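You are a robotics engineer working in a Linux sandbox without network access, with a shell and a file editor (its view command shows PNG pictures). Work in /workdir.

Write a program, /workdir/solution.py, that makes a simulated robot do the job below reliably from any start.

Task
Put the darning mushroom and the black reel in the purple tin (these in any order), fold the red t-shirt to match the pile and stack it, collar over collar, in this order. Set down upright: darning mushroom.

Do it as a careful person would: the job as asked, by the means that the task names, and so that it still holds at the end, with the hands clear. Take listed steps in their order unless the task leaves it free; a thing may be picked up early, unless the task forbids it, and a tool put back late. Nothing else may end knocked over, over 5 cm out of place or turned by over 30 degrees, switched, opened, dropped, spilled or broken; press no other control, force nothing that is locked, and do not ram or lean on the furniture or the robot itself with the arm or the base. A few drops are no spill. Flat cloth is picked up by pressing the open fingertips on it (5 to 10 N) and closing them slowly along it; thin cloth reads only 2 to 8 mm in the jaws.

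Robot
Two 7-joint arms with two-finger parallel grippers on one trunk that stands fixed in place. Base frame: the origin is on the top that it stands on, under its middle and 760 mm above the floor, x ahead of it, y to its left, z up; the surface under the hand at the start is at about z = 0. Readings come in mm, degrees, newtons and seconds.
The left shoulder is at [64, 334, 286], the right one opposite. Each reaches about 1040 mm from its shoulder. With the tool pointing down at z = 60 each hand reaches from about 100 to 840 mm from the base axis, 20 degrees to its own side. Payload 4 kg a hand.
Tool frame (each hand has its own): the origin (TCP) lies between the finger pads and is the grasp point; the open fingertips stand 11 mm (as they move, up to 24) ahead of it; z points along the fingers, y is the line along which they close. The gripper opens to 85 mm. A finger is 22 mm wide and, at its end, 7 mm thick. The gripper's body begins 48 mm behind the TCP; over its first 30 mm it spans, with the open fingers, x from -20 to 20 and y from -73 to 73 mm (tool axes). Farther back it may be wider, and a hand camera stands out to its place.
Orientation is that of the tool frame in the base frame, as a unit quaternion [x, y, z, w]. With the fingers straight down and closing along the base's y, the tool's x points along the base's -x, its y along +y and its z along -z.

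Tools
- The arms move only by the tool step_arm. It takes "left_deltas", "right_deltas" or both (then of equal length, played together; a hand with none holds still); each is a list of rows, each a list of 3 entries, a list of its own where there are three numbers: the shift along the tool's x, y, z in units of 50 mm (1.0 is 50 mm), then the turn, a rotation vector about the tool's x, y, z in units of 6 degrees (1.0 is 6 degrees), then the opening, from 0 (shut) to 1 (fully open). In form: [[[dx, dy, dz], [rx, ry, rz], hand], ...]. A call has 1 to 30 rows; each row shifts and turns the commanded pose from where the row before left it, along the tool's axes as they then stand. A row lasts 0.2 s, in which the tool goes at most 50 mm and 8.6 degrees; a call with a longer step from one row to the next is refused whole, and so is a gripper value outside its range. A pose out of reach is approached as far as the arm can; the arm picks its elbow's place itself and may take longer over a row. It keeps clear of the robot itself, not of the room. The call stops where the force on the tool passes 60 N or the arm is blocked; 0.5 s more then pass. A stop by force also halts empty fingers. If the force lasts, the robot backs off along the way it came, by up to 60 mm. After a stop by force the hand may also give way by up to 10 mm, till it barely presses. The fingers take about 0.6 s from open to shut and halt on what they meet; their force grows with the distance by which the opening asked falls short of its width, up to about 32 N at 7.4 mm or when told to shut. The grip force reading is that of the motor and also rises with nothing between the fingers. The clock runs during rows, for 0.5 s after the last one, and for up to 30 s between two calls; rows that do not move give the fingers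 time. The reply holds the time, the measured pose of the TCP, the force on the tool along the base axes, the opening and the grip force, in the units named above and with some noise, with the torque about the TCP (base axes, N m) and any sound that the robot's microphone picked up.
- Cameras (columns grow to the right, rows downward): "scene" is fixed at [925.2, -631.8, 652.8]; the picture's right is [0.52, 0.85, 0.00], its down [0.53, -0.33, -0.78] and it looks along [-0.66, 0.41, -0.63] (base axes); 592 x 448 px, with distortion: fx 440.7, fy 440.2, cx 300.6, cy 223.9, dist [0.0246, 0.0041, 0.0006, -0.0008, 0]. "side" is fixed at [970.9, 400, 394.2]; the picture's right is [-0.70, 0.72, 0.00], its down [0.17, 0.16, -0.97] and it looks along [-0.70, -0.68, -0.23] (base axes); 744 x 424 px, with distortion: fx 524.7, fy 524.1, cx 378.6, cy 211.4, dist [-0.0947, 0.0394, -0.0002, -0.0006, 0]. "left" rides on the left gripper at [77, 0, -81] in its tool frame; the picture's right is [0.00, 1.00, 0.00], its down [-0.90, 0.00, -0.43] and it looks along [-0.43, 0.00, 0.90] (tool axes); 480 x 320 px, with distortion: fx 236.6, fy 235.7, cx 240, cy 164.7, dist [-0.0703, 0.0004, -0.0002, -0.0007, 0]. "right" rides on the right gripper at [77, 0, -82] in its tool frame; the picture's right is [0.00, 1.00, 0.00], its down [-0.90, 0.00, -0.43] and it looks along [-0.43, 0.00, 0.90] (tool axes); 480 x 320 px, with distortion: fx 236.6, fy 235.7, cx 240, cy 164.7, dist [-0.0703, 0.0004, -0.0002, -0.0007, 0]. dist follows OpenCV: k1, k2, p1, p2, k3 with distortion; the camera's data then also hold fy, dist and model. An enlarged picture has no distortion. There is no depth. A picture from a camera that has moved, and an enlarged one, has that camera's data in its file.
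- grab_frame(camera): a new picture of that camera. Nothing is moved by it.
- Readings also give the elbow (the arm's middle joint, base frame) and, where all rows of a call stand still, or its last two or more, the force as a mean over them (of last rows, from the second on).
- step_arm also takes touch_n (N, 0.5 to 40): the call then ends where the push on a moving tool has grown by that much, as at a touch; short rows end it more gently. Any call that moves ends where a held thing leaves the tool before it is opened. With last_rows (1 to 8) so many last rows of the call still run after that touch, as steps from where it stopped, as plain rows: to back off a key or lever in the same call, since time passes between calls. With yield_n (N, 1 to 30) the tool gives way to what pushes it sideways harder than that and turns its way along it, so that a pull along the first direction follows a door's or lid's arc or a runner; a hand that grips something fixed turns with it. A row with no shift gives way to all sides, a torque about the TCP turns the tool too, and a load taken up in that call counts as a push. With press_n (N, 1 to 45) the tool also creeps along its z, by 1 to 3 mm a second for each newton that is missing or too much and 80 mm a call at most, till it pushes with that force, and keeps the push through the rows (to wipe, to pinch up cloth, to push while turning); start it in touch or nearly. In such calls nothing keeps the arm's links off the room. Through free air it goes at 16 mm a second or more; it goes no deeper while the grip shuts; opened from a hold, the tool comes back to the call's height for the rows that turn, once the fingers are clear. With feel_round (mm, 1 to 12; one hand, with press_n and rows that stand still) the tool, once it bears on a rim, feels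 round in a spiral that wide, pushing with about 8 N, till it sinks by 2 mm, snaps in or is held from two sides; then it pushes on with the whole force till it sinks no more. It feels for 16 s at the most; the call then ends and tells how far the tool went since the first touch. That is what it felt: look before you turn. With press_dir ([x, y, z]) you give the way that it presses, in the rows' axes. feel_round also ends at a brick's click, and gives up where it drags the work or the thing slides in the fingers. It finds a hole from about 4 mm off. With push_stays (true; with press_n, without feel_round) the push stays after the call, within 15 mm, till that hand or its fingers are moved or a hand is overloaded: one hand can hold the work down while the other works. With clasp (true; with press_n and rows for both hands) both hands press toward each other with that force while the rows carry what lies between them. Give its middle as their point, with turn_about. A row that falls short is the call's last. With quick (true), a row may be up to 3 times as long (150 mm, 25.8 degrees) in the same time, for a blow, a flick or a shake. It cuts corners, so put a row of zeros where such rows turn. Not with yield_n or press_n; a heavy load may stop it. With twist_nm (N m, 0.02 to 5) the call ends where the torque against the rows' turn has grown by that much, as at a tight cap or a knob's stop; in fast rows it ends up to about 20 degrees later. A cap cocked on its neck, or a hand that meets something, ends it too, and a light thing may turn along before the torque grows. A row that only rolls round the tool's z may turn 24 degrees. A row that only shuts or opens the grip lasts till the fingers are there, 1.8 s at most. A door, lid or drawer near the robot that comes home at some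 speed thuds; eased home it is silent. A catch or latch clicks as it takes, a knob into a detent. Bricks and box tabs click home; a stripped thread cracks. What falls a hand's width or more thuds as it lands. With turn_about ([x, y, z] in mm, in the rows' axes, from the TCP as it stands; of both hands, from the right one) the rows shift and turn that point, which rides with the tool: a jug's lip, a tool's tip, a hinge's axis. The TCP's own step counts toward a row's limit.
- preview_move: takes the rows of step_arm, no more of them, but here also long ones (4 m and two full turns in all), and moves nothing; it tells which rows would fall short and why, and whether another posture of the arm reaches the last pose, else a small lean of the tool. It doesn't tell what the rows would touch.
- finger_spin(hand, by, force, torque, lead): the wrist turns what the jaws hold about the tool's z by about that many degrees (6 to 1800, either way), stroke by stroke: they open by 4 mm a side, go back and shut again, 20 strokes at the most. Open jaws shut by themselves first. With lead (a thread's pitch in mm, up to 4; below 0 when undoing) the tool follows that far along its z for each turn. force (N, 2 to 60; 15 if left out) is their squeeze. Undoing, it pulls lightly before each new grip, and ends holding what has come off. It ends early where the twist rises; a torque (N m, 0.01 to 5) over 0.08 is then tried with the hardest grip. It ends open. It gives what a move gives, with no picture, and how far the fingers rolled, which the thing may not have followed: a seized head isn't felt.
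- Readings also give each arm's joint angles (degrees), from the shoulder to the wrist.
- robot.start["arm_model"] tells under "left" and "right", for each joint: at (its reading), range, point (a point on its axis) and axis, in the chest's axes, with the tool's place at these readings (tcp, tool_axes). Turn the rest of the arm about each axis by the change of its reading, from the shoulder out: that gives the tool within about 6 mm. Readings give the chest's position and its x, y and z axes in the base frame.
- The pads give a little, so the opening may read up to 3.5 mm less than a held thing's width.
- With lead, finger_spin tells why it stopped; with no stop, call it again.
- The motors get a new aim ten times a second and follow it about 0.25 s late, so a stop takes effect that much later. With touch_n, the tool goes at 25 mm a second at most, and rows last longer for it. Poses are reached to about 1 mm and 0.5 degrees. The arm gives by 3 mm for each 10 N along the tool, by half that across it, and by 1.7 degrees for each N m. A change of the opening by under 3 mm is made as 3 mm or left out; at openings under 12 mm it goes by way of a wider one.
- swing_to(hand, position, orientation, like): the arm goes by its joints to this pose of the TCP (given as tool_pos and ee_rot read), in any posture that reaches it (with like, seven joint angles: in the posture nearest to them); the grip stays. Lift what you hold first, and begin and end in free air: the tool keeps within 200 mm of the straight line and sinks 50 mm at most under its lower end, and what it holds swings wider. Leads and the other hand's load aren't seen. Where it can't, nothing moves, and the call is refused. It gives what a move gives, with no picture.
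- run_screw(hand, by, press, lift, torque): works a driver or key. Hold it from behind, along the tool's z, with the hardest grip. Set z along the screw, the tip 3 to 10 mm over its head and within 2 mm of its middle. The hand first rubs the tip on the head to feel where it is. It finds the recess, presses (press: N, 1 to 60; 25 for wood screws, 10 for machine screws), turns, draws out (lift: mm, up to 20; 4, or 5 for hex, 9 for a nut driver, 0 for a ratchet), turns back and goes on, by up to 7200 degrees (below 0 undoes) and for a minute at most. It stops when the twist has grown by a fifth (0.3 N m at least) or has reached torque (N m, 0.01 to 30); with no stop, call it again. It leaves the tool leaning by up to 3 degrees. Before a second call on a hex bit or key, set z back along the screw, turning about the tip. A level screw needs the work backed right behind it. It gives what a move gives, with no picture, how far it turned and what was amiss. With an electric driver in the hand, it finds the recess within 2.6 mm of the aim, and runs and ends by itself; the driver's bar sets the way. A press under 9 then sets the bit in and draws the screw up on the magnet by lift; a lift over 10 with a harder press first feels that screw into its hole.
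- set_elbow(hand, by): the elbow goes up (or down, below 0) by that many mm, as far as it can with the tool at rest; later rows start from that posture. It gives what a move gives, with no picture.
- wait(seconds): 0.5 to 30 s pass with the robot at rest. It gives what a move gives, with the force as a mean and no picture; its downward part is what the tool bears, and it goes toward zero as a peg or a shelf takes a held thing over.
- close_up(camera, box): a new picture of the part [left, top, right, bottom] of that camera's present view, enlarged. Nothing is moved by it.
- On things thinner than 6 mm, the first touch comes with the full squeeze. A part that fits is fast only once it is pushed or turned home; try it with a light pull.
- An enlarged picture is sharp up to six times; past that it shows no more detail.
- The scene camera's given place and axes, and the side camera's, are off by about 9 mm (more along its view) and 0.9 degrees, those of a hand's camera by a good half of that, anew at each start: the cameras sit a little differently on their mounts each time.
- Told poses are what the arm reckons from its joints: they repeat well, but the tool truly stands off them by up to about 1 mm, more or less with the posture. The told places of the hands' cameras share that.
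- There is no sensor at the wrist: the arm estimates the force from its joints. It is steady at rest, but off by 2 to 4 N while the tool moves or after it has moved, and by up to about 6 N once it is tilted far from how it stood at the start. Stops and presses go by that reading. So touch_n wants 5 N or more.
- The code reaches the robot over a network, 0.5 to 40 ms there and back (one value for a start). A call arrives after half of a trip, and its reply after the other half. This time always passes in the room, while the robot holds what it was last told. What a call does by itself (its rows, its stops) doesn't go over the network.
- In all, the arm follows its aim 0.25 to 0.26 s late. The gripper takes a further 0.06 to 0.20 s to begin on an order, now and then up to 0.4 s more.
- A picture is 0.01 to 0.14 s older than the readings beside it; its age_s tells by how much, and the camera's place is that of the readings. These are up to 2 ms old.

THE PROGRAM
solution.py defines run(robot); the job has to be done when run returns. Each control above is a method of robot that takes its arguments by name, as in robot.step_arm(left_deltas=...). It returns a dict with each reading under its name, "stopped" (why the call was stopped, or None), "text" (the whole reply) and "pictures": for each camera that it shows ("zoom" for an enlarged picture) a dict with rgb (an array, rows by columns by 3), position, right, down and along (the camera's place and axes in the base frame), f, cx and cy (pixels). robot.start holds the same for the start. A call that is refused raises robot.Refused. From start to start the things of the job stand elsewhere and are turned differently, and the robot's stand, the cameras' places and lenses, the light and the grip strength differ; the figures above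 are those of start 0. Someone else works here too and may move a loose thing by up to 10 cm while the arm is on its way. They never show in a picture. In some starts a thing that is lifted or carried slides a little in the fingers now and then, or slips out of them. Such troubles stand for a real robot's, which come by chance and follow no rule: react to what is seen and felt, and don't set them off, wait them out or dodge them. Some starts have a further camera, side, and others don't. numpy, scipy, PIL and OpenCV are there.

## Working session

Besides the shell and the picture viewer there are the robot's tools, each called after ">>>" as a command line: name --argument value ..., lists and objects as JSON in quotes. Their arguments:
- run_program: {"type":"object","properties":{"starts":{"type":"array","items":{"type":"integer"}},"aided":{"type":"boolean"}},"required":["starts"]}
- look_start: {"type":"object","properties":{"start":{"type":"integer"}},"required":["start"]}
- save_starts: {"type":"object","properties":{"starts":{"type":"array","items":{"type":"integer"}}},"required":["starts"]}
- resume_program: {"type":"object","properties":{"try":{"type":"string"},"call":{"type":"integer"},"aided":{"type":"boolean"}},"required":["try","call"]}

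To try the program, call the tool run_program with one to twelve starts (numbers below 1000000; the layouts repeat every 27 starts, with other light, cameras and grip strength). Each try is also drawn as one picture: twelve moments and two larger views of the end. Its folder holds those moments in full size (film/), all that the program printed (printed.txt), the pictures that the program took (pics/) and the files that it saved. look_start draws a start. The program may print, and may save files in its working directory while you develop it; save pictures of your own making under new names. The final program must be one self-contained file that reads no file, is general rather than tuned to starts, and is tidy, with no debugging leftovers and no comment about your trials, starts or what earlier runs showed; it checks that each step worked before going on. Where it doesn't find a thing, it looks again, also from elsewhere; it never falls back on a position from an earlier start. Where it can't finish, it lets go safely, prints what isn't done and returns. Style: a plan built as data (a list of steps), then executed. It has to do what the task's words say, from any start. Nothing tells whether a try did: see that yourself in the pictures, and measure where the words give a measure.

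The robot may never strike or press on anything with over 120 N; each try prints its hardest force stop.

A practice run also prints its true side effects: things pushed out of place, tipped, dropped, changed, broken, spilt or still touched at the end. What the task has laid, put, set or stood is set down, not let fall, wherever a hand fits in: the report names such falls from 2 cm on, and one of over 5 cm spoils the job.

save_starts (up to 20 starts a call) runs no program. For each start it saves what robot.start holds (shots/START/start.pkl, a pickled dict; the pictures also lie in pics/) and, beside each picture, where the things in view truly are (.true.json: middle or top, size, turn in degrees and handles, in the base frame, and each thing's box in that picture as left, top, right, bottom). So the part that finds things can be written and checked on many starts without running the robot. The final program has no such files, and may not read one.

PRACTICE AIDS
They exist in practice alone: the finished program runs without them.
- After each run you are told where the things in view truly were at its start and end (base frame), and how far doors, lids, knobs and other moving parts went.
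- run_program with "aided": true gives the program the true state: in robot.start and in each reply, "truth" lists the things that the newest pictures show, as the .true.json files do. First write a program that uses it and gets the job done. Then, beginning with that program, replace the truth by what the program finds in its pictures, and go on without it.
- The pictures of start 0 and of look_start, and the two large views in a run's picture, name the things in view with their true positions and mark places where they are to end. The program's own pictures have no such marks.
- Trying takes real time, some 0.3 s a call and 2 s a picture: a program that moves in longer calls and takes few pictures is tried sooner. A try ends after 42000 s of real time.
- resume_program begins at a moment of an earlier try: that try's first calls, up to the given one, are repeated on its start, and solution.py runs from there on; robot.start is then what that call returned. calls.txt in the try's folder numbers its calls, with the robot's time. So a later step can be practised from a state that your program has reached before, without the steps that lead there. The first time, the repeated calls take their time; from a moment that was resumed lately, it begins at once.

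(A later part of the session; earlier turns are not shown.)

```bash
cd /workdir; cat src/h_spread*
```

```text
# ---------------------------------------------------------------- spreading the shirt

FURTHER_MOVE, STROKE, RUN_UP, MOST_MOVES = 5.0, 34.0, 100.0, 50
RELAY_PAIRS = [(a, b) for a, b in itertools.permutations(CORNERS, 2) if a[0] == b[0] or a[1] == b[1]]

# The ground that the laid cloth covers, behind and beside the held line.
LINE_SHAPE = mirrored([(-30, 0), (120, 55), (250, 70), (390, 70), (505, 30)])
LONG_SHAPE = mirrored([(-15, 0), (-15, 120), (0, 255), (110, 240), (220, 200), (330, 155), (330, 0)])
DEEP_SHAPE = mirrored([(-20, 60), (-10, 170), (120, 200), (250, 235), (350, 220), (430, 170), (430, 0)])
FLAT_SHAPE = np.r_[PATTERN, mirrored([(0, 50), (0, 105), (85, 158), (170, 158)])]


def corner_grip(corner, pair):
    """The way from a corner of a held pair to its pinch, and the pinch's inward direction, in the shirt's frame."""
    name, side = corner
    if name == "cuff":
        return INSET * CORNER_INWARD[corner], CORNER_INWARD[corner]
    if pair[0][0] == pair[1][0]:
        return np.array([INSET, -18.0 * side]), np.array([1.0, 0.0])
    return np.array([18.0, -INSET * side]), np.array([0.0, -side])


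def spots_of(pair, face):
    """Where two corners are pinched, in the frame of a shirt that lies face down (1) or face up (-1)."""
    return [(CORNERS[corner] + corner_grip(corner, pair)[0]) * [1, face] for corner in pair]


class Relay:
    """Laying the shirt flat by two of its corners, with a given face down."""

    def __init__(self, pair, face):
        self.pair, self.face = pair, face
        self.finishes = face == 1 and any(name == "hem" for name, _ in pair)
        left, right = spots_of(pair, face)
        middle, trailing = (left + right) / 2, left_of(unit(right - left))
        self.side = np.sign(trailing @ (SHIRT_MIDDLE - middle))
        self.held = Frame(middle, self.side * trailing)
        self.span, self.shape = norm(left - right), self.held.local(FLAT_SHAPE)

    def result(self, frames):
        """The shirt's frames after it has been laid from these frames of the held line."""
        origin, ahead = (frames.at(*self.held.local(np.array(point))) for point in ((0.0, 0.0), (1.0, 0.0)))
        return Frame(origin, ahead - origin)


class Placer:
    """Finds where on the desk the shirt can be laid so that the next moves are in reach."""

    def __init__(self, desk, hands):
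        self.desk, self.hands, self.planner = desk, hands, hands.planner
        self.relays = [Relay(pair, face) for pair in RELAY_PAIRS for face in (1, -1)]
        axes = toward(np.arange(0.0, 360, 10))
        self.frames = Frame(np.repeat(desk.places, len(axes), 0), np.tile(axes, (len(desk.places), 1)))
        self.samples = []
        self.sample_folds()
        self.rankings = self.rank_relays()

    @staticmethod
    def spaced(frames, cost, count, distance, angle):
        """The cheapest frames, with their costs, that differ by that distance or that angle."""
        cost, chosen = cost.copy(), []
        while len(chosen) < count and cost.min() < np.inf:
            best = Frame(frames.origin[cost.argmin()], frames.axis[cost.argmin()])
            chosen.append((cost.min(), best))
            cost[(norm(frames.origin - best.origin) < distance) & (frames.axis @ best.axis > toward(angle)[0])] = np.inf
        return chosen

    def layings(self, hands, span, side, shape, overhang, run_up=0.0):
        """The better frames for the held line, with cloth of this shape trailing along their axes, and their costs."""
        frames, depth = self.frames, shape[:, 0].max()

        def reach(along, z):
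            if len(hands) == 1:
                return self.planner.reach(hands[0], frames.at(along), z)
            return self.planner.reach_of_both(frames.at(along, side * span / 2), frames.at(along, -side * span / 2), z)

        cost = np.maximum(reach(0, 0), reach(*laying_profile(depth, run_up)[0]))
        keep = np.argsort(cost + self.desk.crowding(frames.at(depth * 0.9), 40))[:len(cost) // 5]
        frames, cost = Frame(frames.origin[keep], frames.axis[keep]), cost[keep]
        cost += np.max([self.desk.crowding(frames.at(u, v), overhang) for u, v in shape], 0)
        cost += 0.3 * np.max([self.desk.crowding(frames.at(u + 40 + 0.5 * run_up, v), 250)
                              for u, v in shape if u > depth / 2], 0)
        return frames, cost

    def rank(self, hands, span, side, shape, afterwards, overhang):
        frames, cost = self.layings(hands, span, side, shape, overhang)
        return self.spaced(frames, cost + afterwards(frames), 3, 70, 18)

    def side_cost(self, frames):
        """A cost for folding in the sides of a shirt that lies in these frames."""
        return np.max([self.planner.reach_of_either(frames.at(u, side * v))
                       + self.desk.crowding(frames.at(u, side * v), -5)
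                       for side in (1, -1) for u, v in ((10, 150), (325, 225), (430, 75))], 0)

    def end_cost(self, frame):
        """The cost of folding up the hem of a shirt in this frame and of stacking it."""
        top = NECK[0]
        hem, shoulders = ([(along, side * FOLD_HOLD) for side in (1, -1)] for along in (0, top - 7))
        moves = (self.hands.choose([move]) for move in (
            hem_move(frame, hem, top), stack_move(frame, shoulders, top / 2 - 8, top, self.desk)))
        return max(move.cost if move else 5 * FEASIBLE for move in moves)

    def sample_folds(self):
        """Rates the last moves in frames all over the desk, and then more densely among the better ones."""
        frames = self.frames
        ends = [self.planner.reach_of_both(frames.at(u, FOLD_HOLD), frames.at(u, -FOLD_HOLD)) for u in (20, 410)]
        turn = np.abs(wrap(heading(frames.axis) - heading(self.desk.pile.axis)))
        cost = self.side_cost(frames) + np.max(ends, 0) + over(turn - 60, 15)
        for count, distance, angle in ((60, 45, 15), (30, 30, 8), (20, 20, 8)):
            self.samples += [(self.end_cost(frame), frame) for _, frame in self.spaced(frames, cost, count, distance, angle)]
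            cost = self.folding_cost(frames)

    def folding_cost(self, frames):
        """A cost for folding and stacking a shirt that lies face down in these frames, from the samples around."""
        weights = np.array([np.exp(-(norm(frames.origin - frame.origin) / 30) ** 2
                                   - (norm(frames.axis - frame.axis) / 0.2) ** 2) for _, frame in self.samples])
        costs = np.array([cost for cost, _ in self.samples])
        return self.side_cost(frames) + (costs @ weights + 0.03 * 5 * FEASIBLE) / (weights.sum(0) + 0.03)

    def rank_relays(self):
        """The best frames for each relay, rated with all the moves that have to follow it till the shirt is folded."""
        layings, picks, costs = {}, {}, {}
        for relay in self.relays:
            layings[relay] = frames, cost = self.layings(HANDS, relay.span, relay.side, relay.shape, -10, RUN_UP)
            result = relay.result(frames)
            picks[relay] = {pair: self.planner.reach_of_both(*(result.at(*spot) for spot in spots_of(pair, relay.face)))
                            for pair in RELAY_PAIRS}
            costs[relay] = cost + (self.folding_cost(result) if relay.finishes else np.inf)
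        for _ in range(3):
            least = {relay: cost.min() for relay, cost in costs.items()}
            for relay, (_, cost) in layings.items():
                onward = np.min([picks[relay][other.pair] + least[other] for other in self.relays], 0)
                costs[relay] = np.minimum(costs[relay], cost + FURTHER_MOVE + onward)
        self.least_cost = min(cost.min() for cost in costs.values())
        return {relay: self.spaced(layings[relay][0], cost - self.least_cost, 4, 70, 18) for relay, cost in costs.items()}

    def line_frames(self, hand):
        def afterwards(frames):
            ends = frames.at(0), frames.at(460)
            return np.minimum(self.planner.reach_of_both(*ends), self.planner.reach_of_both(*ends[::-1]))
        if hand not in self.rankings:
            self.rankings[hand] = self.rank([hand], 0, 1, LINE_SHAPE, afterwards, -45)
        return self.rankings[hand]

    def sheet_frames(self, span, side, shape):
        def afterwards(frames):
            far = shape[:, 0].max() - 30
            return 0.4 * self.planner.reach_of_both(frames.at(far, side * 150), frames.at(far, -side * 150))
        if (span, side) not in self.rankings:
            self.rankings[span, side] = self.rank(HANDS, span, side, shape, afterwards, -30)
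        return self.rankings[span, side]


class Spreader:
    """Turns the heap into a flat shirt, face down, one looked-at move after the other."""

    def __init__(self, shirt):
        self.shirt, self.desk, self.hands = shirt, shirt.desk, shirt.hands
        self.placer = Placer(shirt.desk, shirt.hands)
        self.last, self.blind_lays, self.doubts, self.tried = None, 0, 0, []

    def laying(self, holds, span, side, shape, ranking, extra, relay=None):
        for cost, frame in ranking:
            course = laying_course(holds, span, frame, side, shape[:, 0].max(), RUN_UP if relay else 0)
            lift, top = (np.array(list(points.values()))[:, :2] for points, _ in course[:2])
            sweep = self.desk.crowding(np.r_[lift, (lift + top) / 2], 200).max()
            yield Move(holds, course, -STROKE * frame.axis, np.array([frame.at(u, v) for u, v in shape]), span,
                       0.7 * cost + extra + 0.3 * sweep, relay)

    def hold_at(self, tip):
        spot = tip.point + INSET * tip.inward
        return Hold(spot, tip.inward, 3, self.desk.level(spot))

    def usable(self, *tips):
        """Whether one hand can pinch this tip, or the left and the right hand these two."""
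        return all(self.desk.overhang(tip.point) < 5 for tip in tips) and (
            len(tips) == 1 or self.hands.planner.reach_of_both(*(tip.point for tip in tips)) < 14)

    def drags(self, cloth):
        """Hanging the shirt from one tip and drawing it out into a line."""
        tips = [tip for tip in cloth.tips() if self.usable(tip)][:4]
        if len(tips) < 2:
            others = (cloth.tip_at(point) for point in cloth.outline[::len(cloth.outline) // 6])
            tips += filter(self.usable, others)
        for tip, hand in itertools.product(tips, HANDS):
            yield from self.laying({hand: self.hold_at(tip)}, 0, 1, LINE_SHAPE, self.placer.line_frames(hand),
                                   40 * (tip.share - 0.2) + 0.5)

    def stretches(self, tips, extra):
        """Stretching the shirt between two tips, whichever corners they may be."""
        span, shape = (470, LONG_SHAPE) if norm(tips[0].point - tips[1].point) > 345 else (290, DEEP_SHAPE)
        for order, side in itertools.product(itertools.permutations(tips), (1, -1)):
            if self.usable(*order):
                holds = {hand: self.hold_at(tip) for hand, tip in zip(HANDS, order)}
                yield from self.laying(holds, span, side, shape, self.placer.sheet_frames(span, side, shape), extra)

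    def untanglings(self, cloth):
        """The two ends of a line; after a stretch, the tip that hung lowest and one of those that were held."""
        tips = cloth.tips()
        if self.last is None or len(tips) < 2 or self.blind_lays >= 3:
            return
        held = [pose[:2] for pose in self.last.path[-1].values()]
        near = [min(tips, key=lambda tip: norm(tip.point - spot) + 150 * tip.share) for spot in held]
        if len(held) == 1:
            far = max(tips, key=lambda tip: norm(tip.point - held[0]) - 200 * tip.share)
        else:
            line = Frame(held[0], unit(held[1] - held[0]))
            far = max(tips, key=lambda tip: abs(line.local(tip.point)[1]) - 500 * tip.share)
        for tip, thickness in zip(near, self.hands.thicknesses):
            if norm(tip.point - far.point) > (300 if len(held) == 1 else 170):
                yield from self.stretches((tip, far), 15 * tip.share + 0.8 * thickness - 7)

    def relayings(self, cloth, lie, frame, face):
        """Laying the shirt flat by two neighbouring corners that are in sight."""
        corners = cloth.corners(lie, frame)
        for relay in self.placer.relays:
            pair = [(name, side * face) for name, side in relay.pair]
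            if all(corner in corners for corner in pair) and self.usable(*(corners[corner] for corner in pair)):
                holds, doubt = {}, 2.0 * self.tried.count(set(relay.pair)) ** 2
                for hand, corner in zip(HANDS, pair):
                    tip, (offset, inward) = corners[corner], map(frame.turned, corner_grip(corner, pair))
                    holds[hand] = self.hold_at(tip)
                    if corner[0] == "hem" and cloth.distance(tip.point + offset) < -9:
                        holds[hand] = replace(holds[hand], spot=tip.point + offset, inward=inward)
                    doubt += over(norm(tip.point - frame.at(*CORNERS[corner])) - 15, 16)
                yield from self.laying(holds, relay.span + 12, relay.side, relay.shape, self.placer.rankings[relay],
                                       doubt, relay)

    def can_be_folded(self, cloth, frame):
        """Whether the shirt lies smooth and in reach; each refusal makes the next verdict milder."""
        cost = self.placer.side_cost(frame) + self.placer.end_cost(frame)
        self.doubts = min(self.doubts + 1, 8)
        return max(cloth.roughness(frame), cost / (2.6 * FEASIBLE)) < 0.8 + 0.08 * self.doubts

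    def spread(self):
        """Gives the frame of the flat shirt."""
        self.last = None
        while self.hands.moves_made < MOST_MOVES:
            cloth, move = self.shirt.look(), None
            lie, frame = cloth.recognise()
            if lie:
                face = self.last.relay.face if lie.folded and self.last and self.last.relay else 1
                if cloth.distance(frame.at(NAPE[0] - 30)) < 0 and self.shirt.shows_front(frame):
                    face = -1
                if face == 1 and not lie.folded and self.can_be_folded(cloth, frame):
                    self.tried = []
                    return frame
            untanglings, self.last = list(self.untanglings(cloth)), None
            if lie:
                move = self.shirt.handle(self.relayings(cloth, lie, frame, face), cloth, 6 * FEASIBLE)
                self.tried += [set(move.relay.pair)] if move else []
            if move is None:
                move = self.shirt.handle(untanglings, cloth, 3 * FEASIBLE)
                self.blind_lays += 1
            if move is None:
                move, self.blind_lays, self.tried = self.shirt.handle(self.drags(cloth), cloth, 8 * FEASIBLE), 0, []
            if move is None:
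                raise Trouble("the shirt lies out of reach")
            self.last = move
        raise Trouble("the shirt does not come to lie flat")
```

```bash
cd /workdir; cat src/i_fold* src/j_job*
```

```text
# ---------------------------------------------------------------- folding and stacking

FOLD_HOLD, COLLAR_INSET, HEM_SHORT, FOLD_SLACK, FRONT_SEAM = 73.0, 36.0, 18.0, 6.0, 0.06


def hem_move(frame, edges, top):
    """Turns the hem, which the hands meet at these places of the frame, over to just short of the top."""
    holds, landings, half = {}, {}, (edges[0][1] - edges[1][1]) / 2
    for hand, (along, across), side in zip(HANDS, edges, (1, -1)):
        holds[hand] = Hold(frame.at(along + INSET, across), frame.axis, 3, leeway=20, least_gap=2.2)
        landings[hand] = np.r_[frame.at(top - HEM_SHORT - INSET, side * half), 22]
    return Move(holds, folding_course(holds, landings), STROKE * frame.axis)


def stack_move(frame, edges, crease, top, desk, face=1):
    """Lifts the folded shirt by its shoulders and its hem and lays it face up on the pile, the crease first."""
    holds, pile, ground = {}, desk.pile, desk.level(frame.at(top - 100))
    for hand, (along, across) in zip(HANDS, edges[::face]):
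        holds[hand] = Hold(frame.at(along - COLLAR_INSET, across), -frame.axis, 8, ground, 15, COLLAR_INSET, 5.0)
    along, across = np.mean(edges, 0)
    depth = along - COLLAR_INSET - crease
    line = Frame(pile.at((top - crease) / 2 - depth, face * across), pile.axis)
    course = laying_course(holds, edges[0][1] - edges[1][1], line, 1, depth, 30, PILE_TOP + 10)
    return Move(holds, course, -(STROKE + 8) * pile.axis, corners_of(pile, *desk.pile_size))


class Shirt:
    """Spreads, folds and stacks the red t-shirt; its frame runs from the middle of the hem to the collar."""

    def __init__(self, eyes, desk):
        self.eyes, self.desk, self.hands = eyes, desk, ClothHands(eyes)
        self.spreader = Spreader(self)
        self.expected = ring(desk.shirt_place, 140)
        self.frame = self.hand = self.view = None

    def look(self, z=5.0):
        self.hand, self.view, sheet, mask = self.eyes.inspect(is_red, z, 0.2 * SHIRT_AREA, self.expected)
        cloth = Cloth(sheet, mask, self.view.from_above(sheet, z)[0])
        self.expected = cloth.outline[::len(cloth.outline) // 14]
        return cloth

    def shows_front(self, frame, z=5.0):
        collar = corners_of(Frame(frame.at(NAPE[0] - 45), frame.axis), 170, 200)
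        close = self.eyes.close_up(self.hand, self.view, at_level(collar, z))
        return neckline(close, Frame(frame.at(NAPE[0]), frame.axis), z, is_red) > FRONT_SEAM

    def handle(self, moves, cloth, limit):
        move = self.hands.make(moves, cloth, limit)
        if move and move.outcome is not None:
            self.expected = move.outcome
        return move

    def spread(self):
        self.frame = self.spreader.spread()

    def crease(self, cloth, side):
        """How far from the middle this side is to be creased, given how wide the other side has come out."""
        half = self.desk.pile_size[1] / 2
        along, across = (self.frame.local(cloth.outline) * [1, -side]).T
        other = np.median(across[between(along, 100, 370) & (across > 0)])
        return half + (np.clip(half - other, -5, 10) if other < half + 30 else 0)

    def flap_holds(self, cloth, side, crease):
        """Holds on what lies beyond the side crease: the sleeve and the hem's corner, or else the farthest bulge."""
        along, across = (self.frame.local(cloth.outline) * [1, side]).T
        beyond = across - crease

        def hold(u):
            edge = across[np.abs(along - u) < 7].max()
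            return Hold(self.frame.at(u, side * (edge - INSET + 2)), -side * left_of(self.frame.axis), 3)

        if beyond.max() < 17:
            return []
        corner = (across - along).argmax()
        sleeve = np.where(along > 240, across - 0.2 * np.abs(along - 325), 0).argmax()
        if beyond[corner] > 25 and beyond[sleeve] > 25:
            return [hold(along[sleeve]), hold(along[corner] + 15)]
        farthest = along[beyond > beyond.max() - 4]
        return [hold(max(np.median(farthest), along[corner] + 15))]

    def flap_move(self, holds, crease):
        """Turns the holds over the crease; a sleeve lands higher, as it comes to lie on more cloth."""
        landings, crease = {}, crease + FOLD_SLACK
        for hand, hold in holds.items():
            along, across = self.frame.local(hold.spot)
            place = self.frame.at(along, np.sign(across) * (crease - max(abs(across) - crease, 16)))
            landings[hand] = np.r_[place, 23 if along > 240 else 15]
        return Move(holds, folding_course(holds, landings), STROKE * next(iter(holds.values())).inward)

    def check_length(self, cloth):
        (hem, _), (top, _) = cloth.extent(self.frame)
        if abs(hem - 10) > 40 or abs(top - NECK[0] + 5) > 35:
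            raise Untidy("the shirt has shifted")

    def fold_side(self, side):
        for _ in range(5):
            cloth = self.look()
            self.check_length(cloth)
            crease = self.crease(cloth, side)
            holds = self.flap_holds(cloth, side, crease)
            if not holds:
                return
            both = [self.flap_move(dict(zip(HANDS, order)), crease) for order in itertools.permutations(holds, 2)]
            single = [self.flap_move({hand: holds[0]}, crease) for hand in HANDS]
            if not (self.handle(both, cloth, 2.5 * FEASIBLE) or self.handle(single, cloth, 6 * FEASIBLE)):
                raise Untidy("a side of the shirt lies out of reach")
        raise Untidy("a side of the shirt does not stay folded in")

    def folded(self, cloth, length):
        """Sets the frame on the folded shirt's middle line; gives its lower and upper end, if it is square."""
        inner = cloth.sheet.distance(opened(cloth.mask, 10)) < 1
        box = rectangle(cloth.sheet, inner)[0]
        axis = toward(heading(self.frame.axis) + wrap(heading(box.axis) - heading(self.frame.axis), 90))
        self.frame = Frame(box.origin - axis * self.frame.local(box.origin)[0], axis)
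        least, most = cloth.extent(self.frame)
        size = most - least
        if (np.abs(size - [length, self.desk.pile_size[1]]) > [0.1 * length, 22]).any():
            raise Untidy("the folded shirt is not of the pile's size")
        if cloth.sheet.area(cloth.mask) < 0.84 * size.prod():
            raise Untidy("the folded shirt is not square")
        return least[0], most[0]

    def edges(self, cloth, end):
        """Where in the frame the left and the right pinch meet the lower (-1) or the upper (1) end."""
        along, across = self.frame.local(cloth.points).T
        near_end = between((end * along).max() - end * along, 30, 60)
        places = [side * min(np.percentile(side * across[near_end], 98) - 16, FOLD_HOLD) for side in (1, -1)]
        return [(end * (end * along[np.abs(across - place) < 6]).max(), place) for place in places]

    def fold_hem(self):
        cloth = self.look(8)
        if np.ptp(cloth.extent(self.frame)[:, 0]) > 0.75 * NECK[0]:
            top = self.folded(cloth, NECK[0] - 10)[1]
            if not self.handle([hem_move(self.frame, self.edges(cloth, -1), top)], cloth, 6 * FEASIBLE):
                raise Untidy("the hem lies out of reach")
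            cloth = self.look(12)
        self.folded(cloth, self.desk.pile_size[0])

    def stack(self):
        if not self.desk.level(self.expected.mean(0)):
            self.desk.find_pile(corners_of(self.desk.pile, *self.desk.pile_size))
            self.expected = corners_of(Frame(self.frame.at(330), self.frame.axis), *self.desk.pile_size)
            self.put_on_pile(self.look(12), 1)
        pile, half = self.desk.pile, self.desk.pile_size / 2
        for attempt in range(3):
            cloth = self.look(PILE_TOP + 10)
            self.frame = Frame(pile.at(NECK[0] - half[0]), -pile.axis)
            if np.abs(cloth.extent(pile) - [-half, half]).max() < 16 + 3 * attempt:
                self.folded(cloth, self.desk.pile_size[0])
                return
            if attempt < 2:
                self.put_on_pile(cloth, -1)
        raise Untidy("the shirt does not lie square on the pile")

    def put_on_pile(self, cloth, face):
        crease, top = self.folded(cloth, self.desk.pile_size[0])
        if not self.handle([stack_move(self.frame, self.edges(cloth, 1), crease, top, self.desk, face)], cloth, 6 * FEASIBLE):
            raise Untidy("the folded shirt cannot be carried to the pile")


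# ---------------------------------------------------------------- the job

class Job:
    """The robot's parts, and what has been found of the things."""

    def __init__(self, robot):
        self.arms = Arms(robot, Planner(robot.start))
        self.eyes = Eyes(robot, self.arms)
        self.tin = self.shirt = None

    def find_tin(self):
        self.tin = Tin(self.eyes)

    def survey_desk(self):
        desk = Desk(self.eyes, self.tin)
        self.arms.planner.heights = desk.heights
        self.shirt = Shirt(self.eyes, desk)

    def let_go(self):
        """Lowers whatever the hands may hold till they touch, opens them and raises them."""
        arms = self.arms
        holding = [hand for hand in HANDS if arms.pose[hand][GAP] == 0 and arms.gap(hand) > HELD_GAP]
        with suppress(Trouble):
            if holding:
                arms.carry([{hand: moved(arms.pose[hand], up=min(0, 90 - arms.pose[hand][2])) for hand in holding}])
                arms.move({hand: moved(arms.pose[hand], up=min(0, 15 - arms.pose[hand][2])) for hand in holding},
                          step=5, touch_n=6)
        for hand in HANDS:
            with suppress(Trouble):
                if arms.pose[hand][GAP] < 40:
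                    arms.shift([hand], gap=42)
                if arms.pose[hand][2] < 110:
                    arms.shift([hand], up=110 - arms.pose[hand][2])


@dataclass
class Step:
    """A part of the job; the plan goes on without one that is not needed by those after it."""
    name: str
    action: object
    tries: int = 5
    needed: bool = True


SPREAD = Step("spread the shirt face down", lambda job: job.shirt.spread(), 8)
PLAN = [
    Step("calibrate the hand cameras", lambda job: job.eyes.calibrate()),
    Step("find the tin", lambda job: job.find_tin()),
    Step("stand the darning mushroom in the tin", lambda job: job.tin.stow(MUSHROOM), needed=False),
    Step("stand the black reel in the tin", lambda job: job.tin.stow(REEL), needed=False),
    Step("survey the desk", lambda job: job.survey_desk()),
    SPREAD,
    Step("fold in the shirt's left side", lambda job: job.shirt.fold_side(1)),
    Step("fold in the shirt's right side", lambda job: job.shirt.fold_side(-1)),
    Step("fold up the shirt's hem", lambda job: job.shirt.fold_hem()),
    Step("stack the shirt on the pile", lambda job: job.shirt.stack()),
]


def run(robot):
    job, index, failures, undone = Job(robot), 0, [0] * len(PLAN), []
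    while index < len(PLAN):
        step = PLAN[index]
        try:
            step.action(job)
            index += 1
        except (Trouble, robot.Refused) as trouble:
            print(f"{step.name}: {trouble}")
            job.let_go()
            failures[index] += 1
            if failures[index] < step.tries:
                index = PLAN.index(SPREAD) if isinstance(trouble, Untidy) else index
            else:
                end = len(PLAN) if step.needed else index + 1
                undone, index = undone + [left.name for left in PLAN[index:end]], end
    print("not done: " + "; ".join(undone) if undone else "all steps are done")
```

```bash
cd /workdir; cat src/c_sight* src/d_shirt*
```

```text
# ---------------------------------------------------------------- sight

class View:
    """A picture with its camera; `hidden` marks the pixels that the robot itself covers."""

    def __init__(self, picture, gains=1.0):
        self.rgb = (picture["rgb"] * gains).astype(np.float32)
        self.position = np.array(picture["position"], float)
        self.axes = np.array([picture[name] for name in ("right", "down", "along")], float)
        self.focal = np.array([picture["f"], picture.get("fy", picture["f"])], float)
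        self.centre = np.array([picture["cx"], picture["cy"]], float)
        self.lens = np.array(picture.get("dist") if picture.get("dist") is not None else np.zeros(5), float)
        self.hidden = np.zeros(self.rgb.shape[:2], np.uint8)

    def project(self, points):
        """Pixels of points, far outside the picture for those that the lens does not see."""
        local = (points - self.position) @ self.axes.T
        depth = np.maximum(local[..., 2], 1.0)
        x, y = local[..., 0] / depth, local[..., 1] / depth
        square = np.minimum(x * x + y * y, 2.5)
        k1, k2, p1, p2, k3 = self.lens
        scale = 1 + square * (k1 + square * (k2 + square * k3))
        bent = np.stack([x * scale + 2 * p1 * x * y + p2 * (square + 2 * x * x),
                         y * scale + p1 * (square + 2 * y * y) + 2 * p2 * x * y], -1)
        return (bent * self.focal + self.centre).clip(-4000, 4000)

    def hide_balls(self, balls, radii):
        height, width = self.hidden.shape
        pixels = np.stack(np.meshgrid(np.arange(1.5, width, 4), np.arange(1.5, height, 4)), -1)
        matrix = np.array([[self.focal[0], 0, self.centre[0]], [0, self.focal[1], self.centre[1]], [0, 0, 1]])
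        flat = cv2.undistortPoints(pixels.reshape(-1, 1, 2), matrix, self.lens)[:, 0]
        offsets = balls - self.position
        along = (unit(np.c_[flat, np.ones(len(flat))] @ self.axes) @ offsets.T).clip(0)
        covered = (dot(offsets, offsets) - along ** 2 < radii ** 2).any(1).reshape(pixels.shape[:2])
        self.hidden |= cv2.resize(covered.astype(np.uint8), (width, height), interpolation=cv2.INTER_NEAREST)

    def hide_fingers(self, pose):
        half, tip = pose[GAP] / 2, finger_length(pose[GAP])
        for side in (1, -1):
            corners = np.array([(x * width, side * y, z) for x in (1, -1) for width, y, z in (
                (14, half - 3, tip + 4), (14, half + 12, tip + 4), (15, half - 3, tip - 42),
                (17, half + 24, tip - 36), (22, 0, -52), (22, 76, -45), (22, 76, -75), (22, 0, -75))])
            pixels = self.project(tcp_of(pose) + corners @ axes_of(pose).T)
            cv2.fillConvexPoly(self.hidden, cv2.convexHull(pixels.astype(np.int32)), 1)

    def from_above(self, sheet, z):
        """The picture laid on the level z, and where that level is in sight."""
        pixels = self.project(np.dstack([sheet.points, np.full(sheet.points.shape[:2], z)])).astype(np.float32)
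        seen = cv2.remap(1 - self.hidden, pixels, None, cv2.INTER_NEAREST, borderValue=0) > 0
        return cv2.remap(self.rgb, pixels, None, cv2.INTER_LINEAR, borderMode=cv2.BORDER_REPLICATE), seen


def tints(rgb):
    """Log ratios red to green and green to blue, and the brightness."""
    smooth = cv2.GaussianBlur(rgb.astype(np.float32), (0, 0), 0.8) + 3
    log = np.log(smooth)
    return log[..., 0] - log[..., 1], log[..., 1] - log[..., 2], smooth.max(-1)


def between(value, low, high):
    return (value > low) & (value < high)


def white_gains(rgb):
    """Gains for red, green and blue that make the greyish parts of a picture grey."""
    warm, yellow, bright = tints(rgb)
    greyish = between(warm, -0.16, 0.2) & between(yellow, -0.16, 0.24) & (bright > 45)
    return np.exp([-np.median(warm[greyish]), 0, np.median(yellow[greyish])]) if greyish.any() else 1.0


def is_red(rgb):
    warm, yellow, bright = tints(rgb)
    return (warm > 0.48) & between(yellow, -0.2, 0.46) & (bright > 24)


def is_purple(rgb):
    warm, yellow, _ = tints(rgb)
    return (warm > 0.15) & (yellow < -0.45)


def is_yellow(rgb):
    warm, yellow, bright = tints(rgb)
    return between(warm, -0.02, 0.25) & between(yellow, 0.5, 1.15) & (bright > 0.55 * np.median(bright))


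def is_pale_wood(rgb):
    warm, yellow, bright = tints(rgb)
    return between(warm, 0.12, 0.42) & between(yellow, 0.1, 0.46) & (bright > 25)


def table_tops(rgb):
    """Masks of the two kinds of table top: brown wood and plain grey."""
    warm, yellow, bright = tints(rgb)
    wood = between(warm, 0.26, 0.8) & (yellow > 0.62)
    return wood, between(warm, -0.1, 0.22) & between(yellow, -0.12, 0.36) & (bright > 0.45 * np.median(bright))


def largest(mask):
    labels, count = ndimage.label(mask)
    return labels == 1 + np.bincount(labels.ravel())[1:].argmax() if count else mask


def disc(radius):
    return cv2.getStructuringElement(cv2.MORPH_ELLIPSE, (2 * int(radius) + 1,) * 2)


def opened(mask, radius):
    return cv2.morphologyEx(mask.astype(np.uint8), cv2.MORPH_OPEN, disc(radius)) > 0


def closed(mask, radius):
    return cv2.morphologyEx(mask.astype(np.uint8), cv2.MORPH_CLOSE, disc(radius)) > 0


def silhouette(views, sheet, z, colour):
    """The largest shape of that colour on the level z; each view fills in what those before it do not see."""
    mask = np.zeros(sheet.points.shape[:2], bool)
    known = mask.copy()
    for view in views:
        rgb, seen = view.from_above(sheet, z)
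        mask |= colour(rgb) & seen & ~known
        known |= seen
    return ndimage.binary_fill_holes(largest(opened(mask, 1))), known


def rectangle(sheet, mask):
    """The frame of the smallest rectangle round a mask, with its axis along the longer side, and its size."""
    centre, size, angle = cv2.minAreaRect(sheet.points[mask].astype(np.float32))
    return Frame(np.array(centre), toward(angle + 90 * (size[1] > size[0]))), np.array([max(size), min(size)])


def convex_hull(points):
    return cv2.convexHull(points.astype(np.float32))[:, 0]


def corners_of(frame, length, width):
    return np.array([frame.at(u * length / 2, v * width / 2) for u, v in ((1, 1), (-1, 1), (-1, -1), (1, -1))])


def camera_offset(views, gaps, pose):
    """How far a hand's camera sits from its told place, in tool axes, by two views of the fingers at these gaps."""
    probes = np.array([
        (11, side * (gap / 2 + across), finger_length(gap) - back, inside)
        for gap in gaps for side in (1, -1) for inside in (1, -1) for place in (1, 2.5, 4, 5.5)
        for depth in (0.6, 1.7, 3.2) for across, back in ((place, inside * depth), (7 - inside * depth, place))])
    change = np.log(views[0].rgb + 12) - np.log(views[1].rgb + 12)
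    change = cv2.GaussianBlur(change - np.median(change[:150], (0, 1)), (0, 0), 0.6)
    fingers, axes = cv2.GaussianBlur((norm(change) / 0.42).clip(0, 1), (0, 0), 0.7), axes_of(pose)

    def misfit(offset):
        pixels = views[0].project(tcp_of(pose) + (probes[:, :3] - offset[..., None, :]) @ axes.T)
        return -ndimage.map_coordinates(fingers, np.moveaxis(pixels[..., ::-1], -1, 0), order=1) @ probes[:, 3]

    offsets = np.array(list(itertools.product(np.arange(-22.5, 23, 1.5), repeat=3)))
    guess = offsets[np.concatenate([misfit(part) for part in np.array_split(offsets, 31)]).argmin()]
    fit = optimize.minimize(misfit, guess, method="Nelder-Mead",
                            options={"initial_simplex": guess + np.r_[np.zeros((1, 3)), np.eye(3)], "xatol": 0.05})
    return fit.x if -fit.fun > 0.1 * len(probes) else np.zeros(3)


class Eyes:
    """Takes pictures, and brings a hand's camera to where it sees well."""

    def __init__(self, robot, arms):
        self.robot, self.arms, self.planner = robot, arms, arms.planner
        self.fixed = [camera for camera in robot.start["pictures"] if camera not in HANDS]
        self.gains = {camera: white_gains(picture["rgb"]) for camera, picture in robot.start["pictures"].items()}
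        self.offsets, self.mounts = {hand: np.zeros(3) for hand in HANDS}, {}

    def calibrate(self):
        """Finds where each hand's camera sits by watching its own fingers close."""
        views, gaps = [], []
        for gap in (OPEN, 40):
            self.arms.shift(HANDS, gap=gap, rows=2)
            self.arms.shift(HANDS, gap=gap)
            views.append({hand: self.view(hand) for hand in HANDS})
            gaps.append({hand: self.arms.gap(hand) for hand in HANDS})
        for hand in HANDS:
            view, pose = views[1][hand], self.arms.now(hand)
            offset = camera_offset([both[hand] for both in views], [both[hand] for both in gaps], pose)
            self.offsets[hand] += offset
            self.mounts[hand] = (view.position - pose[:3]) @ axes_of(pose) + offset, view.axes @ axes_of(pose)

    def view(self, camera):
        return self.prepared(camera, self.robot.grab_frame(camera=camera)["pictures"][camera])

    def close_up(self, camera, view, points):
        """An enlarged picture of the part of a view that holds these points."""
        pixels, size = view.project(points), np.array(view.rgb.shape[1::-1])
        half = np.clip((np.ptp(pixels, axis=0) / size).max(), 1 / 6, 0.98) * size / 2
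        middle = np.clip((pixels.min(0) + pixels.max(0)) / 2, half, size - half)
        box = [int(value) for value in np.r_[middle - half, middle + half]]
        return self.prepared(camera, self.robot.close_up(camera=camera, box=box)["pictures"]["zoom"])

    def prepared(self, camera, picture):
        view = View(picture, self.gains[camera])
        if camera in HANDS:
            view.position += axes_of(self.arms.now(camera)) @ self.offsets[camera]
        for hand in HANDS:
            pose, first = self.arms.now(hand), len(HAND_BALLS) * (hand == camera)
            view.hide_balls(self.planner.balls(hand, pose)[first:], RADII[first:])
            if hand == camera:
                view.hide_fingers(moved(pose, gap=self.arms.gap(hand)))
        return view

    def vantages(self, hand, points, heights):
        """For each yaw, the cost and the pose that sees these points best."""
        (mount, lens), centre, now = self.mounts[hand], points.mean(0), self.arms.pose[hand]
        rays = np.array([np.r_[radius * toward(angle), -height] for height in heights
                         for radius in (0, 60, 130, 210, 300) for angle in np.arange(0, 360, 30 if radius else 360)])
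        leans = unit(rays[:, :2]) * np.degrees(np.arctan2(norm(rays[:, :2]), -rays[:, 2]))[:, None]
        for yaw in self.planner.bearing(hand, centre) + np.arange(-105, 106, 15):
            tilts = leans + 13 * toward(yaw)
            axes = tool_axes(yaw, tilts)
            aim = Aim(centre - rays - axes @ mount, yaw, max(now[GAP], 40), tilts, tilts)
            local = (points - centre + rays[:, None]) @ axes @ lens.T
            column, row = local[..., 0] / local[..., 2], local[..., 1] / local[..., 2]
            unseen = (np.abs(column) - 0.9).clip(0) + (-row - 0.62).clip(0) + (row - 0.14).clip(0)
            _, balls, cost = self.planner.options(hand, aim)
            cost += over(200 - norm(balls[..., :2] - self.planner.shoulder[other_hand(hand)][:2]).min(1), 50)
            cost = (cost + 80 * unseen.mean(1) + (norm(leans) / 22) ** 2
                    - rays[:, 2] / 150 + norm(aim.point - now[:3]) / 900 + abs(yaw - now[YAW]) / 200)
            yield cost.min(), hand, aim.pose(tilts, cost.argmin())

    def overlook(self, points, heights):
        """Moves the better hand over these points; gives the hand and its view."""
        _, hand, pose = min((option for hand in HANDS for option in self.vantages(hand, points, heights)),
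                            key=lambda option: option[0])
        camera = pose[:3] + axes_of(pose) @ self.mounts[hand][0]
        sight = np.concatenate([points + share * (camera - points) for share in np.arange(0.2, 1, 0.1)])
        with suppress(Shortfall):
            self.arms.travel({hand: pose}, sight=sight)
        return hand, self.view(hand)

    def search(self, colour, z, area):
        """The rough place of a coloured thing of about that area, from where the cameras are or from elsewhere."""
        sheet = Sheet((400, 0), 700, 5.0)
        places = itertools.product((350, 620), (0, -330, 330))
        for view in itertools.chain(map(self.view, self.fixed[:1] + list(HANDS)), (
                self.overlook(at_level(ring(np.array(place), 200), 0), (560,))[1] for place in places)):
            mask = silhouette([view], sheet, z, colour)[0]
            if sheet.area(mask) > 0.35 * area:
                return sheet.points[mask].mean(0)
        raise Trouble("a thing of the job is nowhere to be seen")

    def inspect(self, colour, z, area, expected, heights=(360, 440, 520, 600)):
        """The whole shape of a coloured thing from above: the hand that saw it, its view, the raster and the mask."""
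        for attempt in range(4):
            centre = (expected.min(0) + expected.max(0)) / 2
            hand, view = self.overlook(at_level(expected + (30 + 15 * attempt) * unit(expected - centre), z), heights)
            sheet = Sheet(centre, 440, 2.0)
            mask, known = silhouette([view], sheet, z, colour)
            if sheet.area(mask) < 0.3 * area:
                expected = ring(self.search(colour, z, area), 150)
            elif attempt == 3 or known[ndimage.binary_dilation(mask, iterations=4)].all():
                return hand, view, sheet, mask
            else:
                outline = sheet.outline(mask)
                expected = outline[::len(outline) // 14]
        raise Trouble("a thing of the job is nowhere to be seen")


def at_level(points, z):
    return np.c_[points, np.full(len(points), z)]


def ring(centre, radius, count=10):
    return centre + radius * toward(np.arange(count) * 360 / count)


# ---------------------------------------------------------------- the shirt

def mirrored(half):
    half = np.array(half, float)
    return np.r_[half, half[::-1] * [1, -1]]


# Landmarks of one half of the flat shirt: along it from the hem, and across from its middle.
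HEM, ARMPIT, CUFF_FOOT, CUFF_TOP = (0, 158), (266, 160), (256, 200), (335, 248)
SHOULDER, NECK, NAPE = (392, 165), (440, 54), (423, 0)
PATTERN = mirrored([HEM, ARMPIT, CUFF_FOOT, CUFF_TOP, SHOULDER, NECK, (426, 28), NAPE])
TUCKED_PATTERN = mirrored([(22, 150), (266, 154), (266, 182), (355, 186), (384, 160), (434, 54), (420, 28)])
PATTERN_SHEET = Sheet((200, 0), 520, 2.0)
SHIRT_AREA = PATTERN_SHEET.area(PATTERN_SHEET.fill(PATTERN))
SHIRT_MIDDLE = np.array([230.0, 0.0])
CORNERS = {(name, side): np.array(place, float) * [1, side]
           for name, place in (("hem", HEM), ("cuff", CUFF_TOP)) for side in (1, -1)}
CORNER_INWARD = {(name, side): unit(way) * [1, side]
                 for name, way in (("hem", (1, -1)), ("cuff", (-0.1, -1))) for side in (1, -1)}


class Lie:
    """A way for the shirt to lie: flat, or with all that is beyond a fold turned in, and its sleeves out or tucked."""

    def __init__(self, fold=None, side=1):
        sheet, self.folded = PATTERN_SHEET, fold is not None
        beyond = np.full(sheet.points.shape[:2], -np.inf)
        if self.folded:
            start, end = np.array(fold, float)
            beyond = Frame(start, unit(end - start)).local(sheet.points * [1, side])[..., 1]
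        most, least = sheet.fill(PATTERN) & (beyond < 10), sheet.fill(TUCKED_PATTERN) & (beyond < -10)
        self.errors = np.maximum(sheet.distance(most), -sheet.distance(least)).clip(0, 30)
        self.middle = sheet.points[most].mean(0)
        self.corners = [corner for corner, place in CORNERS.items() if sheet.read(beyond, place) < 45]

    def misfit(self, frame, points):
        return PATTERN_SHEET.read(self.errors, frame.local(points)).mean(-1) + 0.5 * self.folded


SHOULDER_FOLDS = [((along, 200), (along, -200)) for along in (320, 350, 385)]
SLANTING_FOLDS = [((0, -150), (325, 225)), ((0, -150), (190, 160)), ((0, 165), (430, 95))]
LIES = [Lie()] + [Lie(fold) for fold in SHOULDER_FOLDS] + [Lie(fold, side) for fold in SLANTING_FOLDS for side in (1, -1)]


@dataclass
class Tip:
    """A place on the cloth's outline; `share` is how much of the ground around it is cloth."""
    point: np.ndarray
    inward: np.ndarray
    share: float


class Cloth:
    """The shirt as seen from above."""

    def __init__(self, sheet, mask, rgb):
        self.sheet, self.mask, self.rgb = sheet, mask, rgb
        self.points = sheet.points[mask]
        self.centre = self.points.mean(0)
        self.outline = sheet.outline(mask)
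        self.spread = sheet.area(mask) / SHIRT_AREA
        self.distances = sheet.distance(mask)

    def distance(self, points):
        return self.sheet.read(self.distances, points)

    def tip_at(self, point, radius=35.0):
        around = self.points[norm(self.points - point) < radius]
        return Tip(point, unit(around.mean(0) - point), len(around) * self.sheet.step ** 2 / (np.pi * radius ** 2))

    def tips(self):
        """The corners of the outline, the sharpest first."""
        around = disc(35 / self.sheet.step).astype(np.float32)
        share = self.sheet.read(cv2.filter2D(self.mask.astype(np.float32), -1, around / around.sum()), self.outline)
        tips = []
        for index in np.argsort(share):
            if (share[index] < 0.45 or not tips) and all(norm(self.outline[index] - tip.point) > 45 for tip in tips):
                tips.append(self.tip_at(self.outline[index]))
        return tips

    def fit(self, lie):
        """The misfit and the frame with which that lie explains the outline best."""
        points = self.outline[::max(1, len(self.outline) // 140)]

        def misfit(middle, angle):
            return lie.misfit(Frame(Frame(middle[..., None, :], toward(angle)).at(*-lie.middle), toward(angle)), points)

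        middles = self.centre + list(itertools.product(np.arange(-24.0, 25, 8), repeat=2))
        angles = np.arange(0.0, 360, 5)
        costs = np.array([misfit(middles, angle) for angle in angles])
        guesses = [np.r_[middles[costs[k].argmin()], angles[k]] for k in np.argsort(costs.min(1))[:2]]
        best = min((optimize.minimize(lambda p: misfit(p[:2], p[2]), guess, method="Nelder-Mead", options={
            "initial_simplex": guess + np.r_[np.zeros((1, 3)), np.diag([6.0, 6.0, 2.0])], "xatol": 0.3, "fatol": 1e-2})
            for guess in guesses), key=lambda fit: fit.fun)
        return best.fun, Frame(Frame(best.x[:2], toward(best.x[2])).at(*-lie.middle), toward(best.x[2]))

    def recognise(self):
        """The lie that explains the outline best and its frame, or None for both."""
        fits = [(*self.fit(lie), lie) for lie in LIES] if self.spread > 0.5 else []
        misfit, frame, lie = min(fits, key=lambda fit: fit[0], default=(np.inf, None, None))
        return (lie, frame) if misfit < 9.5 else (None, None)

    def corners(self, lie, frame):
        """The tips that lie where the shirt has its corners."""
        found, tips = {}, self.tips()
        for corner in lie.corners:
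            place, inward = frame.at(*CORNERS[corner]), frame.turned(CORNER_INWARD[corner])
            near = [tip for tip in tips if norm(tip.point - place) < 62 and tip.inward @ inward > 0.5]
            if near:
                found[corner] = min(near, key=lambda tip: norm(tip.point - place) + 200 * tip.share)
        return found

    def ridges(self):
        """The share of the cloth that is lighter or darker than its surroundings."""
        light, inside = np.log(self.rgb.sum(-1) + 9), (self.distances < -4).astype(np.float32)
        fine, coarse = (cv2.GaussianBlur(light * inside, (0, 0), blur)
                        / cv2.GaussianBlur(inside, (0, 0), blur).clip(1e-3) for blur in (2, 15))
        return (np.abs(fine - coarse)[self.distances < -12] > 0.08).mean()

    def roughness(self, frame):
        """Under 1 for a shirt that lies flat and smooth in this frame."""
        errors = PATTERN_SHEET.read(LIES[0].errors, frame.local(self.outline))
        return max(errors.mean() / 2, np.percentile(errors, 96) / 13, self.ridges() / 0.24)

    def extent(self, frame):
        """The least and the greatest place that the cloth covers along and across a frame."""
        return np.percentile(frame.local(self.outline), [1, 99], axis=0)


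def neckline(view, nape, z, colour):
    """How clearly a close view shows the seam of a front neckline behind this frame, which points out of the neck."""
    sheet = Sheet(nape.at(-35), 130, 1.0)
    rgb, seen = view.from_above(sheet, z)
    light = cv2.GaussianBlur(np.log(rgb.sum(-1) + 9), (0, 0), 1.1)
    inside = sheet.distance(ndimage.binary_fill_holes(closed(colour(rgb), 3)) & seen) < -22

    def shifted(image, by):
        return cv2.warpAffine(image, np.c_[np.eye(2), -by[::-1]], image.shape, borderMode=cv2.BORDER_REPLICATE)

    normals, seams = toward(heading(-nape.axis) + np.arange(-50, 51, 25)), []
    for normal in normals:
        smooth = np.mean([shifted(light, along * left_of(normal)) for along in np.arange(-9, 10, 1.5)], 0)
        seam = np.minimum(shifted(smooth, 5 * normal), shifted(smooth, -5 * normal)) - smooth
        seams.append(ndimage.maximum_filter(seam * inside, 7))
    near = norm(sheet.points - nape.at(-50)) < 42
    arcs = ([shifted(seam, radius * (normal + nape.axis)) for seam, normal in zip(seams, normals)]
            for radius in (38, 46, 55, 66))
    return max(np.sort(arc, 0)[1][near].max() for arc in arcs)
```

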